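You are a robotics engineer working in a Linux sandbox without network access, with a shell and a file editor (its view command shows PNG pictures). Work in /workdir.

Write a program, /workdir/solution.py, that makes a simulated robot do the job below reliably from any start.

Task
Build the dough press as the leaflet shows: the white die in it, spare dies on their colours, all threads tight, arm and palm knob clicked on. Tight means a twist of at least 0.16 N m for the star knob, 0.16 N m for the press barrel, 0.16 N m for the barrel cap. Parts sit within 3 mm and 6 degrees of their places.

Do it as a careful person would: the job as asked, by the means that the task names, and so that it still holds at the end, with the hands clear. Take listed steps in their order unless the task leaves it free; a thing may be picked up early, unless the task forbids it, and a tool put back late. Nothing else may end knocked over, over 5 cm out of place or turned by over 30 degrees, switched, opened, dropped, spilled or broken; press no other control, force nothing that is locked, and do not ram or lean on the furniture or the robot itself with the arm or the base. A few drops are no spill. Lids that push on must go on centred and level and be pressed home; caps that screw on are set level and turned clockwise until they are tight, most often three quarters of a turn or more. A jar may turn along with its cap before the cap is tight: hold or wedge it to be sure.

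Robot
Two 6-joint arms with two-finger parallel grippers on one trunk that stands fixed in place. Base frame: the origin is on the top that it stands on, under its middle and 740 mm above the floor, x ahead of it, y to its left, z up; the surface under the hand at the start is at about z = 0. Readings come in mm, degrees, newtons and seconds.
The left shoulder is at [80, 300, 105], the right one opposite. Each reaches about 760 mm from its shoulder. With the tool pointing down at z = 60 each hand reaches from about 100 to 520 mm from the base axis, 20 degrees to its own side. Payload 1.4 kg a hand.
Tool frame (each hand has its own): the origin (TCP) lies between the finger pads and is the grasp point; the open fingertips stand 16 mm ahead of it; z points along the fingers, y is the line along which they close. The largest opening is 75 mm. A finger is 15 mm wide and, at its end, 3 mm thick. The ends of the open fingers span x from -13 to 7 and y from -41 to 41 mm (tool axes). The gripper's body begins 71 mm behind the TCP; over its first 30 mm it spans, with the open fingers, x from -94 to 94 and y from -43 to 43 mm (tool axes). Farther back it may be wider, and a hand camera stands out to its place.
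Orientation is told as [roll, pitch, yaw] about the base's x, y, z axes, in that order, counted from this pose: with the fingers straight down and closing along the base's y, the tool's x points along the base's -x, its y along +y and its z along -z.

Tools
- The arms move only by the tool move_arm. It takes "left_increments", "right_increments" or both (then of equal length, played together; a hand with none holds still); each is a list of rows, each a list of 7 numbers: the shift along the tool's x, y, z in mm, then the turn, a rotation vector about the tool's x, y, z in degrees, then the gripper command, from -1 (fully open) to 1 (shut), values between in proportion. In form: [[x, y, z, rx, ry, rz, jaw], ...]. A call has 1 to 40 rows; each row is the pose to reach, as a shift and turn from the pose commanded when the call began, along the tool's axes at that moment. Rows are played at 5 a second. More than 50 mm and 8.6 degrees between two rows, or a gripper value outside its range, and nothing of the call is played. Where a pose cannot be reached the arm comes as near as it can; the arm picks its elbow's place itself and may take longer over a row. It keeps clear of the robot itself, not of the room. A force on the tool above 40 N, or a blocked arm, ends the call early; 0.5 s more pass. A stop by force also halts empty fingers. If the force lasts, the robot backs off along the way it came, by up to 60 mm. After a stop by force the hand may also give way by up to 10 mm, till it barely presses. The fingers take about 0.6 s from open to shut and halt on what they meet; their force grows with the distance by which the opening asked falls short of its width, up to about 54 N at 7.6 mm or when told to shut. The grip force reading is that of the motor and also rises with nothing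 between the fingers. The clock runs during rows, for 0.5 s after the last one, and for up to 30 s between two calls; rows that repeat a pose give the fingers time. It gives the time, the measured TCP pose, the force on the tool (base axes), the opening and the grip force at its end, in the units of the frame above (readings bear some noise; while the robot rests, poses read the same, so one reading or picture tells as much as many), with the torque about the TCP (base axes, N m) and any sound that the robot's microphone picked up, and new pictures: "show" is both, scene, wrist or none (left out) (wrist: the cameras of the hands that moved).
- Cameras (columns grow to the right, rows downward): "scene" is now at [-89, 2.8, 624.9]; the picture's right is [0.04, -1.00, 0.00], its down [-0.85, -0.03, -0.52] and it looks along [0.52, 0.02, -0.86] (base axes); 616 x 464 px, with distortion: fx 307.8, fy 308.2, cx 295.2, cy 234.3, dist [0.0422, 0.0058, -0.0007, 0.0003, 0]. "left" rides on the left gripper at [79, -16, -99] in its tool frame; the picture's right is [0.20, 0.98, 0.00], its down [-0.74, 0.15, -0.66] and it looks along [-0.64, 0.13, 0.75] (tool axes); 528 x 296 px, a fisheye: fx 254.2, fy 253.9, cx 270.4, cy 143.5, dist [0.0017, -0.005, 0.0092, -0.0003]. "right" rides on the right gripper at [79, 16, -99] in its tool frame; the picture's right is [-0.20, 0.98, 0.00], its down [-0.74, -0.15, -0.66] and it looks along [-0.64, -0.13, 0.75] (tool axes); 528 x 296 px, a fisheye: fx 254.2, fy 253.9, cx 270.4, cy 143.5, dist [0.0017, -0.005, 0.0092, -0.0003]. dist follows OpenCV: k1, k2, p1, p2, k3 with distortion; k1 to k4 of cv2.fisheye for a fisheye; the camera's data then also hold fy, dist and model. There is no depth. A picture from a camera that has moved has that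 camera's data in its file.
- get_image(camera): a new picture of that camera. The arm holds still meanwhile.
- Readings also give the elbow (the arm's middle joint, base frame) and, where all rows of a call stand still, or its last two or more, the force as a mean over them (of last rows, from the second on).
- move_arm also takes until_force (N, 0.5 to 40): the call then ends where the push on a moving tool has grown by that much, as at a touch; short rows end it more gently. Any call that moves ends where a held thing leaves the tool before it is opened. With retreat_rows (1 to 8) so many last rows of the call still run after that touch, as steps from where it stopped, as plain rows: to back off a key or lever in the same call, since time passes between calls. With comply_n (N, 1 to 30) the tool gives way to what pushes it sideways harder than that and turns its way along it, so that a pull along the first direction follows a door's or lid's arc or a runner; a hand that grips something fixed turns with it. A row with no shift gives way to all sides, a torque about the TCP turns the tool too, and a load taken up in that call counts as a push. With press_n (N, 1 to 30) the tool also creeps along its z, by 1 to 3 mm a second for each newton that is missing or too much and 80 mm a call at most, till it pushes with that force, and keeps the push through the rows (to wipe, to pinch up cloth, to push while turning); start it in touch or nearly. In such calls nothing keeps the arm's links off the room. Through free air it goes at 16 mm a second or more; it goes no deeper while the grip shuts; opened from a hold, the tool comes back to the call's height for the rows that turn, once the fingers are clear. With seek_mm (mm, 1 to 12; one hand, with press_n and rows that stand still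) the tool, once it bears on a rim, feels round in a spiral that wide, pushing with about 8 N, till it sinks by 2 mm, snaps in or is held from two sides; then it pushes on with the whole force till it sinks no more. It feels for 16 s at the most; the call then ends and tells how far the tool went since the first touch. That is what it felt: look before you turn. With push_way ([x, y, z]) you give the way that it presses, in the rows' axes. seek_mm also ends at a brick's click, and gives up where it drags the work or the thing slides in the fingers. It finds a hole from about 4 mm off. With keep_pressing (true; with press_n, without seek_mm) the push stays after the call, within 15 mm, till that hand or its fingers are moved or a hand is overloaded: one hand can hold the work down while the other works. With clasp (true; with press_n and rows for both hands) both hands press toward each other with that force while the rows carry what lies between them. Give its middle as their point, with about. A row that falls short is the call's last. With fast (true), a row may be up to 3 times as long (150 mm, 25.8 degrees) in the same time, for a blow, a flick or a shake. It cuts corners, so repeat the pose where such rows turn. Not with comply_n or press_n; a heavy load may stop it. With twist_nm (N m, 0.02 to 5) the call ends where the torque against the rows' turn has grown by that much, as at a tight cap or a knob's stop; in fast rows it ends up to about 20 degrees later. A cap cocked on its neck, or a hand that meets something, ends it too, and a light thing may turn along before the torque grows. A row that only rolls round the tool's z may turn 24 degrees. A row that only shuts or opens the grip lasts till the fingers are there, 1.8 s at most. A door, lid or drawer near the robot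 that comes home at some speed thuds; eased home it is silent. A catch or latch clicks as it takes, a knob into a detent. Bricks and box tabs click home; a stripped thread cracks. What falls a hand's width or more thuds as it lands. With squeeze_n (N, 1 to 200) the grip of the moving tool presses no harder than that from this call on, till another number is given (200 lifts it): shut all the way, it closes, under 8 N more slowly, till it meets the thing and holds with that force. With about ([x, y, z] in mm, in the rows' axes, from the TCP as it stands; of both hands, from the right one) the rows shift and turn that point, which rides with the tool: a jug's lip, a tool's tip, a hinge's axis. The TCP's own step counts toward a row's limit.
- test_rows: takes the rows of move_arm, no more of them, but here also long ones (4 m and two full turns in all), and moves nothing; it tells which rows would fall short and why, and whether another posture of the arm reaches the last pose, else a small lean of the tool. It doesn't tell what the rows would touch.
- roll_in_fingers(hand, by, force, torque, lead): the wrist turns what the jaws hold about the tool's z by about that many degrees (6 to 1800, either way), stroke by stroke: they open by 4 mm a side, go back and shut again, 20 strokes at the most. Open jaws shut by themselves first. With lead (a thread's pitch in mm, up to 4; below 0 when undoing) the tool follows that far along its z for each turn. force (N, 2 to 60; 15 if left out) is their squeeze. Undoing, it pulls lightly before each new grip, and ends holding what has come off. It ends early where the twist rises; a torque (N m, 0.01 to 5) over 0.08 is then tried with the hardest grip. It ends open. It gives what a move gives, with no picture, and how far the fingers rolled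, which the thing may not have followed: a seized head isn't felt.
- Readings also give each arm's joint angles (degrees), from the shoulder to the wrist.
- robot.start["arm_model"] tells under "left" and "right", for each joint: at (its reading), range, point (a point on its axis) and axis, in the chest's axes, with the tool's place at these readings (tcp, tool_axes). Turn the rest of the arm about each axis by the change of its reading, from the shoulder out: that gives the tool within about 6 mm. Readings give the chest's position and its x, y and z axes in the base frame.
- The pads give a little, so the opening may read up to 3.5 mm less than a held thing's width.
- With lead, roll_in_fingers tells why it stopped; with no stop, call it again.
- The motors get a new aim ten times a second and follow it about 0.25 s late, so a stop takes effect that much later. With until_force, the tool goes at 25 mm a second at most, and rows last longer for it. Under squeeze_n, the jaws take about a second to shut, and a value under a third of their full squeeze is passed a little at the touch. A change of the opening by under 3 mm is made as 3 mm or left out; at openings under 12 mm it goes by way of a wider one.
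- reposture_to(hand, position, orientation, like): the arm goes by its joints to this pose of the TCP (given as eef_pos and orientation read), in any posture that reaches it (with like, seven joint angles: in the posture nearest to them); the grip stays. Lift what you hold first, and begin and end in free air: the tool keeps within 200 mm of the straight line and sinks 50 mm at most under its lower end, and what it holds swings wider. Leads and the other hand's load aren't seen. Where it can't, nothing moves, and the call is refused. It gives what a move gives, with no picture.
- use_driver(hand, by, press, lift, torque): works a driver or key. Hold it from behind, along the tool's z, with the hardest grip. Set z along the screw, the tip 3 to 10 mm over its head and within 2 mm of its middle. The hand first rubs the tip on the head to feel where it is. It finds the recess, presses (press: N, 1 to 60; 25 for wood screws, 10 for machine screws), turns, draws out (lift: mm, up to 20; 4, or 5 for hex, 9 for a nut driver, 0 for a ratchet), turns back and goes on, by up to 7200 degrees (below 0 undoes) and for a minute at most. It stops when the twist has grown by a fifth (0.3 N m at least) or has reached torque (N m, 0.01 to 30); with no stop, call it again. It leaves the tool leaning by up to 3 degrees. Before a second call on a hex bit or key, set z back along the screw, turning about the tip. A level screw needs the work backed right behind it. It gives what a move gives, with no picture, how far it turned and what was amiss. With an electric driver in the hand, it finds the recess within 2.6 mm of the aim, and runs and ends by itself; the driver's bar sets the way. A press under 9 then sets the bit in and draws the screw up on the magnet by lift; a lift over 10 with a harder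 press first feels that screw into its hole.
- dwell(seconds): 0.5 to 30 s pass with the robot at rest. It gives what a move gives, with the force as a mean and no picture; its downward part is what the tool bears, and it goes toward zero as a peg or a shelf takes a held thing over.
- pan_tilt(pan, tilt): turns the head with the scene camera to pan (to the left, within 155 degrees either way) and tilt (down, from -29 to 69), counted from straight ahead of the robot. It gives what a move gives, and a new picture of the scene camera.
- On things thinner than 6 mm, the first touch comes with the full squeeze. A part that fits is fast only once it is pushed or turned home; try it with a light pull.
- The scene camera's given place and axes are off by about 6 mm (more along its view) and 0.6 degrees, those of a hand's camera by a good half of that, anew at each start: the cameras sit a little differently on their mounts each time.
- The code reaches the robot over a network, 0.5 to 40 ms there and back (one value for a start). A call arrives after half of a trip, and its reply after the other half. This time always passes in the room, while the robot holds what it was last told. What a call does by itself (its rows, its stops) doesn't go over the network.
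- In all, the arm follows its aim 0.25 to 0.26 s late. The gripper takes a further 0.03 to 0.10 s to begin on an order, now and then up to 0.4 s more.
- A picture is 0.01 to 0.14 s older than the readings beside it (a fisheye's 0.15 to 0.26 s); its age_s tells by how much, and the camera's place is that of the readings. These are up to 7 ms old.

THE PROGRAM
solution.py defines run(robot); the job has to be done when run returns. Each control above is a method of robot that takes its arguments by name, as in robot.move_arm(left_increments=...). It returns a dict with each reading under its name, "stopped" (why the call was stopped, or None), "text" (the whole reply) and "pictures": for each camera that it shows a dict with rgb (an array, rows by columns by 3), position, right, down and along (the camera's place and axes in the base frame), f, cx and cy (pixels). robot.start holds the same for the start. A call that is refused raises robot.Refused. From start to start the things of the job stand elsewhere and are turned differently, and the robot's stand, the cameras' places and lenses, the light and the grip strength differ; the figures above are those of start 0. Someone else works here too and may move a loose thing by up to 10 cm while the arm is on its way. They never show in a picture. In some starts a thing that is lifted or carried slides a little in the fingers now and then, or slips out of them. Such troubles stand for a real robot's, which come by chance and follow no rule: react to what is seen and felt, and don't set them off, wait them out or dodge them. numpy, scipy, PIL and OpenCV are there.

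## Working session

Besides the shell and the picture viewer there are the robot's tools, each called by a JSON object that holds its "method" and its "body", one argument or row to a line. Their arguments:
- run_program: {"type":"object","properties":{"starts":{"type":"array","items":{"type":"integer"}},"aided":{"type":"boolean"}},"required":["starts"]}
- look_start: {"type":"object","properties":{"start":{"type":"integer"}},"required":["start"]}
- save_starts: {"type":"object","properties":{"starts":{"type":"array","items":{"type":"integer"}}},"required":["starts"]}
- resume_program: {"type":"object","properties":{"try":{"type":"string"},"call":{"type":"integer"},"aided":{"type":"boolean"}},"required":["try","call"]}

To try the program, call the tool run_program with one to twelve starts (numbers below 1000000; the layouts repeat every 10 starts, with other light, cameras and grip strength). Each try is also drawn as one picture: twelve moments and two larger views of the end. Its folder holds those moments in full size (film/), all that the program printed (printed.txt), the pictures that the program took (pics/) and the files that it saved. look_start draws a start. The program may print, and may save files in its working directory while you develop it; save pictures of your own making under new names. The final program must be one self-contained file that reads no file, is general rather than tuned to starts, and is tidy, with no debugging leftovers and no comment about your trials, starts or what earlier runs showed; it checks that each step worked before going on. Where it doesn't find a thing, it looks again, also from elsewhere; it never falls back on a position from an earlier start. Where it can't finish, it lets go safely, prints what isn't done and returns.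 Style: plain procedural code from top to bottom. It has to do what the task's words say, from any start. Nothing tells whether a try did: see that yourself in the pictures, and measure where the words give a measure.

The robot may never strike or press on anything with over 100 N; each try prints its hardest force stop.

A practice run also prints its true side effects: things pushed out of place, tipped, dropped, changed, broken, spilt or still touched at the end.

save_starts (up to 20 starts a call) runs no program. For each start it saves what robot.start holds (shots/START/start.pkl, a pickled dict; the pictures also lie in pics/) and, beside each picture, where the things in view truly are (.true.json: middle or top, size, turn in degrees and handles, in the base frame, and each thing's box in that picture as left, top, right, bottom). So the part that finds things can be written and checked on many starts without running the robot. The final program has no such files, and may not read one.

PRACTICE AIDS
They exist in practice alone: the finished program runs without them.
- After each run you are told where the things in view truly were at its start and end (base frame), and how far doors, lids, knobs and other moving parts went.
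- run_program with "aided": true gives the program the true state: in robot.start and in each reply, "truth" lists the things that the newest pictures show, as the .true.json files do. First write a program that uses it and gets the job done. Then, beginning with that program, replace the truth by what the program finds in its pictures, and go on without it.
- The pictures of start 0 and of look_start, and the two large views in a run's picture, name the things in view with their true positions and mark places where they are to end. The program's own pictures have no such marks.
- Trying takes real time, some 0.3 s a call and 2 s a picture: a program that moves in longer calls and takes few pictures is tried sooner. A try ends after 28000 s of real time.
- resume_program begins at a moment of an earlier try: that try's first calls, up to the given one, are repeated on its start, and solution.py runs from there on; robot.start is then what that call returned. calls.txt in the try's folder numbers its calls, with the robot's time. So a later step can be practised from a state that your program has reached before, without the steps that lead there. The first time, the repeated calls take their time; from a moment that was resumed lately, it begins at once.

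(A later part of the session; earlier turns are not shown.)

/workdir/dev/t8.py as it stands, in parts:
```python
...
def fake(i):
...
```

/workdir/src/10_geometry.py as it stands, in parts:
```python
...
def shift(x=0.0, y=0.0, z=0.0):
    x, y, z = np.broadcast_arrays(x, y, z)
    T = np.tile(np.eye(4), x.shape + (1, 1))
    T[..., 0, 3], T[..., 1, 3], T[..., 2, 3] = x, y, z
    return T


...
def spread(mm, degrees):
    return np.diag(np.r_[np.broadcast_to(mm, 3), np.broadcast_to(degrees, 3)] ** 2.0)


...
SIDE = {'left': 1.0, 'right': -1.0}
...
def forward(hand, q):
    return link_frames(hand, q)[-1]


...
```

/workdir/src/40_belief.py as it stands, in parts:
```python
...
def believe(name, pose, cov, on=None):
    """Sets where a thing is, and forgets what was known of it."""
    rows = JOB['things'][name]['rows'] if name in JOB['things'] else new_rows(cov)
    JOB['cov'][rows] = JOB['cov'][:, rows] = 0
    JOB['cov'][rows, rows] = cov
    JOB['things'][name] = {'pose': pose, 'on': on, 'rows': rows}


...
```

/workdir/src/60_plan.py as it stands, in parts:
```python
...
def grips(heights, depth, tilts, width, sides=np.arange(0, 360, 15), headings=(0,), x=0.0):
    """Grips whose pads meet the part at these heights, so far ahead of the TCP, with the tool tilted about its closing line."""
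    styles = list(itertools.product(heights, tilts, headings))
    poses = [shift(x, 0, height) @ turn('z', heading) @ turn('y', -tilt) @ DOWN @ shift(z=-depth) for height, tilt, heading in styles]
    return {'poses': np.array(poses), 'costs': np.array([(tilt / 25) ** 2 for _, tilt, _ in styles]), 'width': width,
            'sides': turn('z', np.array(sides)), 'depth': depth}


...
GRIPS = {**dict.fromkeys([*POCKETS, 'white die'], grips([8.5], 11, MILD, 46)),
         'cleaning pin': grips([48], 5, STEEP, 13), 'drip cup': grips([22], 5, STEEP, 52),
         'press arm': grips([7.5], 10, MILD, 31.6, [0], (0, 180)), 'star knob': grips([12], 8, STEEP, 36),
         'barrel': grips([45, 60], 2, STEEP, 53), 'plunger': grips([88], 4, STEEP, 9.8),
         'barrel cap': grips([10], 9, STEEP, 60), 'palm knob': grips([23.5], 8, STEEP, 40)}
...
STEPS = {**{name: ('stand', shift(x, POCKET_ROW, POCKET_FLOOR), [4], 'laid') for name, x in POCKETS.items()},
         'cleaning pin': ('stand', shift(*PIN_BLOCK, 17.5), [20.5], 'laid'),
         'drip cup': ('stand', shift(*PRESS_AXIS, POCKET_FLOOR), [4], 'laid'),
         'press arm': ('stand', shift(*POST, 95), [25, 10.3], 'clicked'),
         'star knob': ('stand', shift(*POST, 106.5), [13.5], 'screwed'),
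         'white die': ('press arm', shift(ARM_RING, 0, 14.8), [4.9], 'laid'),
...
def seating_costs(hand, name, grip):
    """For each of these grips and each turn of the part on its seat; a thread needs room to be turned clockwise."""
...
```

```bash
cd /workdir && grep -n -i "stop\|grown" runs/01[0-2]*/log.txt | cut -c1-420 | head; grep swing runs/012_start11/log.txt | cut -c1-170 | head -22; sed -n 233,245p runs/010_start11/log.txt | cut -c1-330
```

```text
runs/011_start11/log.txt:135:[207 520s]    move l 39 {'twist_nm': 0.25} [272.2 136.7 126.2] e [ 40.  -2. 105.  78.  81. -94.] F [0.9, -1.4, 1.4] [0.6, 0.37, -0.07] op 34.8 stopped in row 35 (left hand): the torque grew by the amount asked; the commanded pose is now the measured one
runs/011_start11/log.txt:136:[207 520s]       swing -110 got -98.3 [ 0.4 -0.1  0.3] tq [0.6, 0.37, -0.07] lead [0. 0. 0. 0. 0. 0.] stopped in row 35 (left hand): the torque grew by the amount asked; the commanded pose is now the measured one
runs/012_start11/log.txt:112:[180 338s] star knob the left arm stopped: a pose was out of reach
[125 213s]       swing -110 short 1.2 [0.3 0.  8. ] [-0.3  0.1  8. ] tq [-0.21, 0.0, 0.08] grip 12.9 lead [-0.4  0.7 -0.6  0.5  0.7 -1.8]
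[129 224s]       swing -220 short 1.0 [-0.5  0.8  5.9] [-0.7 -1.5  7.1] tq [-0.25, -0.09, 0.09] grip 12.8 lead [-0.6  0.6 -0.8  0.7  0.5 -1.7]
[133 234s]       swing -220 short 1.0 [-1.2  0.6  5.2] [ 1.2 -0.   6.3] tq [-0.13, -0.04, 0.06] grip 9.9 lead [-0.5  0.7 -0.8  0.7  0.7 -1.7]
[137 246s]       swing -220 short 0.9 [-1.1  0.9  3.6] [-1.7  0.4  5.3] tq [-0.1, -0.01, 0.1] grip 10.5 lead [-0.3  0.6 -0.9  0.7  0.9 -1.3]
[141 256s]       swing -220 short 1.4 [-1.4  0.8  4.1] [ 0.9 -2.   4.3] tq [-0.2, -0.05, 0.07] grip 14.1 lead [-0.7  0.7 -0.6  0.7  0.5 -2.2]
[145 267s]       swing -220 short 1.0 [-1.   0.8  3.4] [-0.   1.   3.8] tq [-0.18, -0.14, 0.07] grip 13.1 lead [-0.6  0.6 -0.6  0.5  0.6 -1.7]
[149 278s]       swing -220 short 1.2 [-0.8  0.6  2.4] [-1.  -1.7  2.9] tq [-0.04, 0.13, 0.12] grip 9.3 lead [-0.6  0.9 -0.9  0.9  0.5 -1.8]
[153 288s]       swing -220 short 1.3 [-1.4  0.7  1.2] [ 1.5 -0.3  1.9] tq [-0.22, -0.03, 0.07] grip 13.0 lead [-0.7  0.5 -0.6  0.6  0.6 -2.1]
[157 299s]       swing -220 short 1.1 [-1.3  0.9 -0.3] [-1.5  0.3  1.1] tq [-0.21, -0.01, 0.11] grip 12.0 lead [-0.7  0.6 -0.8  0.7  0.5 -1.9]
[161 310s]       swing -220 short 1.0 [-1.2  0.8 -1.6] [ 0.4 -2.4  0.3] tq [-0.1, -0.08, 0.12] grip 14.4 lead [-0.7  0.6 -1.   0.9  0.5 -1.8]
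[165 321s]       swing -220 short 1.8 [ 0.7 -0.  -2. ] [-0.7  2.9 -0.8] tq [-0.04, -0.06, 0.37] grip 11.1 lead [-0.3  0.3 -0.6  0.7  0.5 -2.3]
[169 327s]       swing -2 short 1.9 [ 0.7 -0.2 -2.5] [-0.6  2.8 -0.8] tq [0.01, -0.07, 0.35] grip 52.1 lead [ 0.1 -0.9 -0.9 -0.7 -0.5 -2.2]
[170 328s]       swing -2 short 3.8 [ 0.6 -0.4 -2.5] [-0.8  2.9 -0.8] tq [0.16, -0.06, 0.69] grip 52.1 lead [ 0.4 -1.2 -1.  -0.7 -0.9 -4.4]
[171 329s]       swing -2 short 3.5 [ 0.6 -0.7 -2.2] [-0.9  3.  -0.4] tq [-0.02, -0.05, 0.62] grip 52.0 lead [ 0.7 -1.3 -1.1  0.5 -1.3 -4.1]
[172 330s]       swing -2 short 2.9 [ 0.4 -0.5 -2.1] [-0.5  3.1 -0.3] tq [-0.06, 0.0, 0.52] grip 51.4 lead [ 0.5 -1.3 -1.1  0.5 -1.6 -3.7]
[173 331s]       swing -2 short 2.4 [ 0.1 -0.4 -2.1] [-0.2  3.4 -0.3] tq [0.05, -0.13, 0.41] grip 50.3 lead [ 0.5 -1.3 -1.1  0.5 -1.4 -3.2]
[174 332s]       swing -2 short 1.1 [-0.4 -0.1 -2. ] [ 0.5  3.8 -0.2] tq [0.06, 0.0, 0.27] grip 49.4 lead [ 0.4 -1.3 -1.1  0.7 -1.3 -2.1]
[175 333s]       swing -2 short 1.8 [-0.5 -0.2 -2. ] [ 0.5  3.9 -0.2] tq [0.0, -0.06, 0.46] grip 48.2 lead [ 0.5 -1.3 -1.1  0.9 -1.4 -2.7]
[176 334s]       swing -2 short 3.4 [-0.4 -0.2 -2. ] [ 0.5  3.8 -0.2] tq [0.05, -0.09, 0.68] grip 48.1 lead [ 0.5 -1.3 -1.1  1.1 -1.7 -4.2]
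[177 335s]       swing -2 short 4.1 [-0.6 -0.1 -2. ] [ 0.7  3.9 -0.2] tq [0.08, -0.18, 0.78] grip 48.6 lead [ 0.6 -1.3 -1.1  1.3 -1.7 -4.8]
[130 248s]    move l 34 {'twist_nm': 0.3} [273.4 137.2 124.7] e [  39.   -0.  104.   83.   82. -117.] F [-3.8, 1.9, 0.6] [0.0, 0.03, 0.1] op 34.8 
[130 248s]       spin -80 got -79.1 [-0.2 -1.   8.8] tq 0.1
[130 248s] stroke [-0.2 -1.   8.8] None [0.0, 0.03, 0.1]
[130 248s] star knob a pose is beyond the left arm
[130 248s] SNAP end
[130 248s] real 475 s, sim 248 s, cpu 20 s
```

```bash
cd /workdir/dev && cat > t10.py <<'E'
from t8 import *
for i in (1,2,5):
    fake(i)
    for n in STEPS:
        if n in('plunger','barrel cap','palm knob','barrel'):
            for hgt in {'plunger':(60,75,88),'barrel cap':(10,),'palm knob':(23.5,),'barrel':(45,60)}[n]:
                tl=(-75,-62,-50,-40,0,10,20,25,30,35,40,50)
                g=grips([hgt],GRIPS[n]['depth'],tl,GRIPS[n]['width'])
                old=STEPS[n]
                if n=='plunger': STEPS[n]=(old[0],old[1]@shift(z=max(0,80-hgt)),[old[2][0]-max(0,80-hgt)],old[3])
                for h in SIDE: print(i,n,hgt,h[0],dict(zip(tl,np.minimum(seating_costs(h,n,g['poses']).min(1),99).round().astype(int).tolist())))
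                STEPS[n]=old
        believe(n,STEPS[n][1],spread(1,1),STEPS[n][0])
E
python3 t10.py
```

```text
1 barrel 45 l {-75: 99, -62: 99, -50: 99, -40: 99, 0: 99, 10: 99, 20: 2, 25: 0, 30: 0, 35: 0, 40: 0, 50: 0}
1 barrel 45 r {-75: 99, -62: 99, -50: 99, -40: 99, 0: 99, 10: 99, 20: 5, 25: 1, 30: 0, 35: 0, 40: 0, 50: 0}
1 barrel 60 l {-75: 99, -62: 99, -50: 99, -40: 99, 0: 99, 10: 99, 20: 2, 25: 0, 30: 0, 35: 0, 40: 0, 50: 0}
1 barrel 60 r {-75: 99, -62: 99, -50: 99, -40: 99, 0: 99, 10: 99, 20: 99, 25: 1, 30: 0, 35: 0, 40: 0, 50: 0}
1 plunger 60 l {-75: 99, -62: 99, -50: 9, -40: 99, 0: 99, 10: 99, 20: 99, 25: 99, 30: 9, 35: 7, 40: 7, 50: 5}
1 plunger 60 r {-75: 99, -62: 99, -50: 99, -40: 99, 0: 99, 10: 99, 20: 99, 25: 99, 30: 11, 35: 7, 40: 7, 50: 5}
1 plunger 75 l {-75: 99, -62: 99, -50: 8, -40: 99, 0: 99, 10: 99, 20: 99, 25: 99, 30: 11, 35: 7, 40: 7, 50: 5}
1 plunger 75 r {-75: 99, -62: 99, -50: 10, -40: 99, 0: 99, 10: 99, 20: 99, 25: 99, 30: 99, 35: 8, 40: 7, 50: 5}
1 plunger 88 l {-75: 99, -62: 5, -50: 5, -40: 99, 0: 99, 10: 99, 20: 99, 25: 99, 30: 99, 35: 1, 40: 0, 50: 0}
1 plunger 88 r {-75: 15, -62: 3, -50: 99, -40: 99, 0: 99, 10: 99, 20: 99, 25: 99, 30: 99, 35: 99, 40: 0, 50: 0}
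1 barrel cap 10 l {-75: 99, -62: 99, -50: 99, -40: 99, 0: 99, 10: 99, 20: 99, 25: 99, 30: 2, 35: 1, 40: 0, 50: 1}
1 barrel cap 10 r {-75: 99, -62: 99, -50: 99, -40: 99, 0: 99, 10: 99, 20: 99, 25: 99, 30: 5, 35: 1, 40: 0, 50: 1}
1 palm knob 23.5 l {-75: 99, -62: 5, -50: 99, -40: 99, 0: 99, 10: 99, 20: 99, 25: 99, 30: 3, 35: 0, 40: 0, 50: 0}
1 palm knob 23.5 r {-75: 8, -62: 99, -50: 99, -40: 99, 0: 99, 10: 99, 20: 99, 25: 99, 30: 99, 35: 0, 40: 0, 50: 0}
2 barrel 45 l {-75: 99, -62: 99, -50: 99, -40: 99, 0: 99, 10: 99, 20: 2, 25: 0, 30: 0, 35: 0, 40: 0, 50: 0}
2 barrel 45 r {-75: 99, -62: 99, -50: 99, -40: 99, 0: 99, 10: 99, 20: 99, 25: 99, 30: 99, 35: 99, 40: 99, 50: 1}
2 barrel 60 l {-75: 99, -62: 99, -50: 99, -40: 99, 0: 99, 10: 99, 20: 3, 25: 1, 30: 0, 35: 0, 40: 0, 50: 0}
2 barrel 60 r {-75: 99, -62: 99, -50: 99, -40: 99, 0: 99, 10: 99, 20: 99, 25: 99, 30: 99, 35: 99, 40: 99, 50: 1}
2 plunger 60 l {-75: 99, -62: 99, -50: 99, -40: 99, 0: 99, 10: 99, 20: 99, 25: 99, 30: 10, 35: 7, 40: 7, 50: 5}
2 plunger 60 r {-75: 99, -62: 99, -50: 99, -40: 99, 0: 99, 10: 99, 20: 99, 25: 99, 30: 99, 35: 99, 40: 99, 50: 99}
2 plunger 75 l {-75: 99, -62: 99, -50: 99, -40: 99, 0: 99, 10: 99, 20: 99, 25: 99, 30: 11, 35: 8, 40: 7, 50: 5}
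2 plunger 75 r {-75: 99, -62: 99, -50: 99, -40: 99, 0: 99, 10: 99, 20: 99, 25: 99, 30: 99, 35: 99, 40: 99, 50: 99}
2 plunger 88 l {-75: 99, -62: 99, -50: 99, -40: 99, 0: 99, 10: 99, 20: 99, 25: 99, 30: 99, 35: 2, 40: 0, 50: 0}
2 plunger 88 r {-75: 99, -62: 99, -50: 99, -40: 99, 0: 99, 10: 99, 20: 99, 25: 99, 30: 99, 35: 99, 40: 99, 50: 99}
2 barrel cap 10 l {-75: 99, -62: 99, -50: 99, -40: 99, 0: 99, 10: 99, 20: 99, 25: 99, 30: 2, 35: 1, 40: 0, 50: 1}
2 barrel cap 10 r {-75: 99, -62: 99, -50: 99, -40: 99, 0: 99, 10: 99, 20: 99, 25: 99, 30: 99, 35: 99, 40: 99, 50: 99}
2 palm knob 23.5 l {-75: 99, -62: 99, -50: 99, -40: 99, 0: 99, 10: 99, 20: 99, 25: 99, 30: 99, 35: 1, 40: 0, 50: 0}
2 palm knob 23.5 r {-75: 99, -62: 99, -50: 99, -40: 99, 0: 99, 10: 99, 20: 99, 25: 99, 30: 99, 35: 99, 40: 99, 50: 99}
5 barrel 45 l {-75: 99, -62: 99, -50: 99, -40: 99, 0: 99, 10: 99, 20: 2, 25: 0, 30: 0, 35: 0, 40: 0, 50: 0}
5 barrel 45 r {-75: 99, -62: 99, -50: 99, -40: 99, 0: 99, 10: 99, 20: 99, 25: 1, 30: 0, 35: 0, 40: 0, 50: 0}
5 barrel 60 l {-75: 99, -62: 99, -50: 99, -40: 99, 0: 99, 10: 99, 20: 2, 25: 0, 30: 0, 35: 0, 40: 0, 50: 0}
5 barrel 60 r {-75: 99, -62: 99, -50: 99, -40: 99, 0: 99, 10: 99, 20: 99, 25: 2, 30: 0, 35: 0, 40: 0, 50: 0}
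5 plunger 60 l {-75: 99, -62: 99, -50: 10, -40: 99, 0: 99, 10: 99, 20: 99, 25: 99, 30: 9, 35: 7, 40: 7, 50: 5}
5 plunger 60 r {-75: 99, -62: 99, -50: 9, -40: 99, 0: 99, 10: 99, 20: 99, 25: 99, 30: 99, 35: 7, 40: 7, 50: 5}
5 plunger 75 l {-75: 99, -62: 99, -50: 8, -40: 99, 0: 99, 10: 99, 20: 99, 25: 99, 30: 10, 35: 7, 40: 7, 50: 5}
5 plunger 75 r {-75: 99, -62: 99, -50: 9, -40: 99, 0: 99, 10: 99, 20: 99, 25: 99, 30: 99, 35: 9, 40: 7, 50: 5}
5 plunger 88 l {-75: 99, -62: 4, -50: 5, -40: 99, 0: 99, 10: 99, 20: 99, 25: 99, 30: 99, 35: 1, 40: 0, 50: 0}
5 plunger 88 r {-75: 15, -62: 4, -50: 99, -40: 99, 0: 99, 10: 99, 20: 99, 25: 99, 30: 99, 35: 99, 40: 0, 50: 0}
5 barrel cap 10 l {-75: 99, -62: 99, -50: 99, -40: 99, 0: 99, 10: 99, 20: 99, 25: 99, 30: 2, 35: 1, 40: 0, 50: 1}
5 barrel cap 10 r {-75: 99, -62: 99, -50: 99, -40: 99, 0: 99, 10: 99, 20: 99, 25: 99, 30: 99, 35: 1, 40: 0, 50: 0}
5 palm knob 23.5 l {-75: 99, -62: 7, -50: 99, -40: 99, 0: 99, 10: 99, 20: 99, 25: 99, 30: 3, 35: 0, 40: 0, 50: 0}
5 palm knob 23.5 r {-75: 99, -62: 5, -50: 99, -40: 99, 0: 99, 10: 99, 20: 99, 25: 99, 30: 99, 35: 1, 40: 0, 50: 0}
```

```bash
cd /workdir
python3 dev/mont.py /tmp/m.png 2 1.0 0 $(ls runs/007_start21/pics/*scene*.png | head -2) $(ls runs/007_start24/pics/*scene*.png | head -2) ; ls runs/007_start21/pics | head -30; cat dev/mont.py
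```

```text
000_left.json
000_left.png
000_right.json
000_right.png
000_scene.json
000_scene.png
004_scene.json
004_scene.png
005_scene.json
005_scene.png
007_left.json
007_left.png
008_right.json
008_right.png
010_left.json
010_left.png
011_right.json
011_right.png
013_left.json
013_left.png
014_right.json
014_right.png
016_left.json
016_left.png
017_right.json
017_right.png
019_right.json
019_right.png
import sys, cv2, numpy as np
def mont(ims, out, cols=2, scale=1.0, flip=False, labels=None):
    import os
    if os.path.exists(out): os.remove(out)
    a=[]
    for k,i in enumerate(ims):
        lab=None
        if isinstance(i,str): lab=i.split('/')[-1][:-4]; i=cv2.imread(i)
        if labels: lab=labels[k]
        if flip and i.shape[0]<400: i=i[::-1,::-1]
        i=cv2.resize(np.ascontiguousarray(i),None,fx=scale,fy=scale,interpolation=cv2.INTER_CUBIC if scale>1 else cv2.INTER_AREA)
        if lab: cv2.putText(i,lab,(3,14),0,0.5,(255,0,255),1)
        a.append(i)
    H=max(i.shape[0] for i in a);W=max(i.shape[1] for i in a)
    a=[np.pad(i,((0,H-i.shape[0]),(0,W-i.shape[1]),(0,0))) for i in a]
    while len(a)%cols:a.append(a[0]*0)
    cv2.imwrite(out,np.vstack([np.hstack(a[k:k+cols]) for k in range(0,len(a),cols)]))
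if __name__=='__main__':
    mont(sys.argv[5:],sys.argv[1],int(sys.argv[2]),float(sys.argv[3]),int(sys.argv[4]))
```

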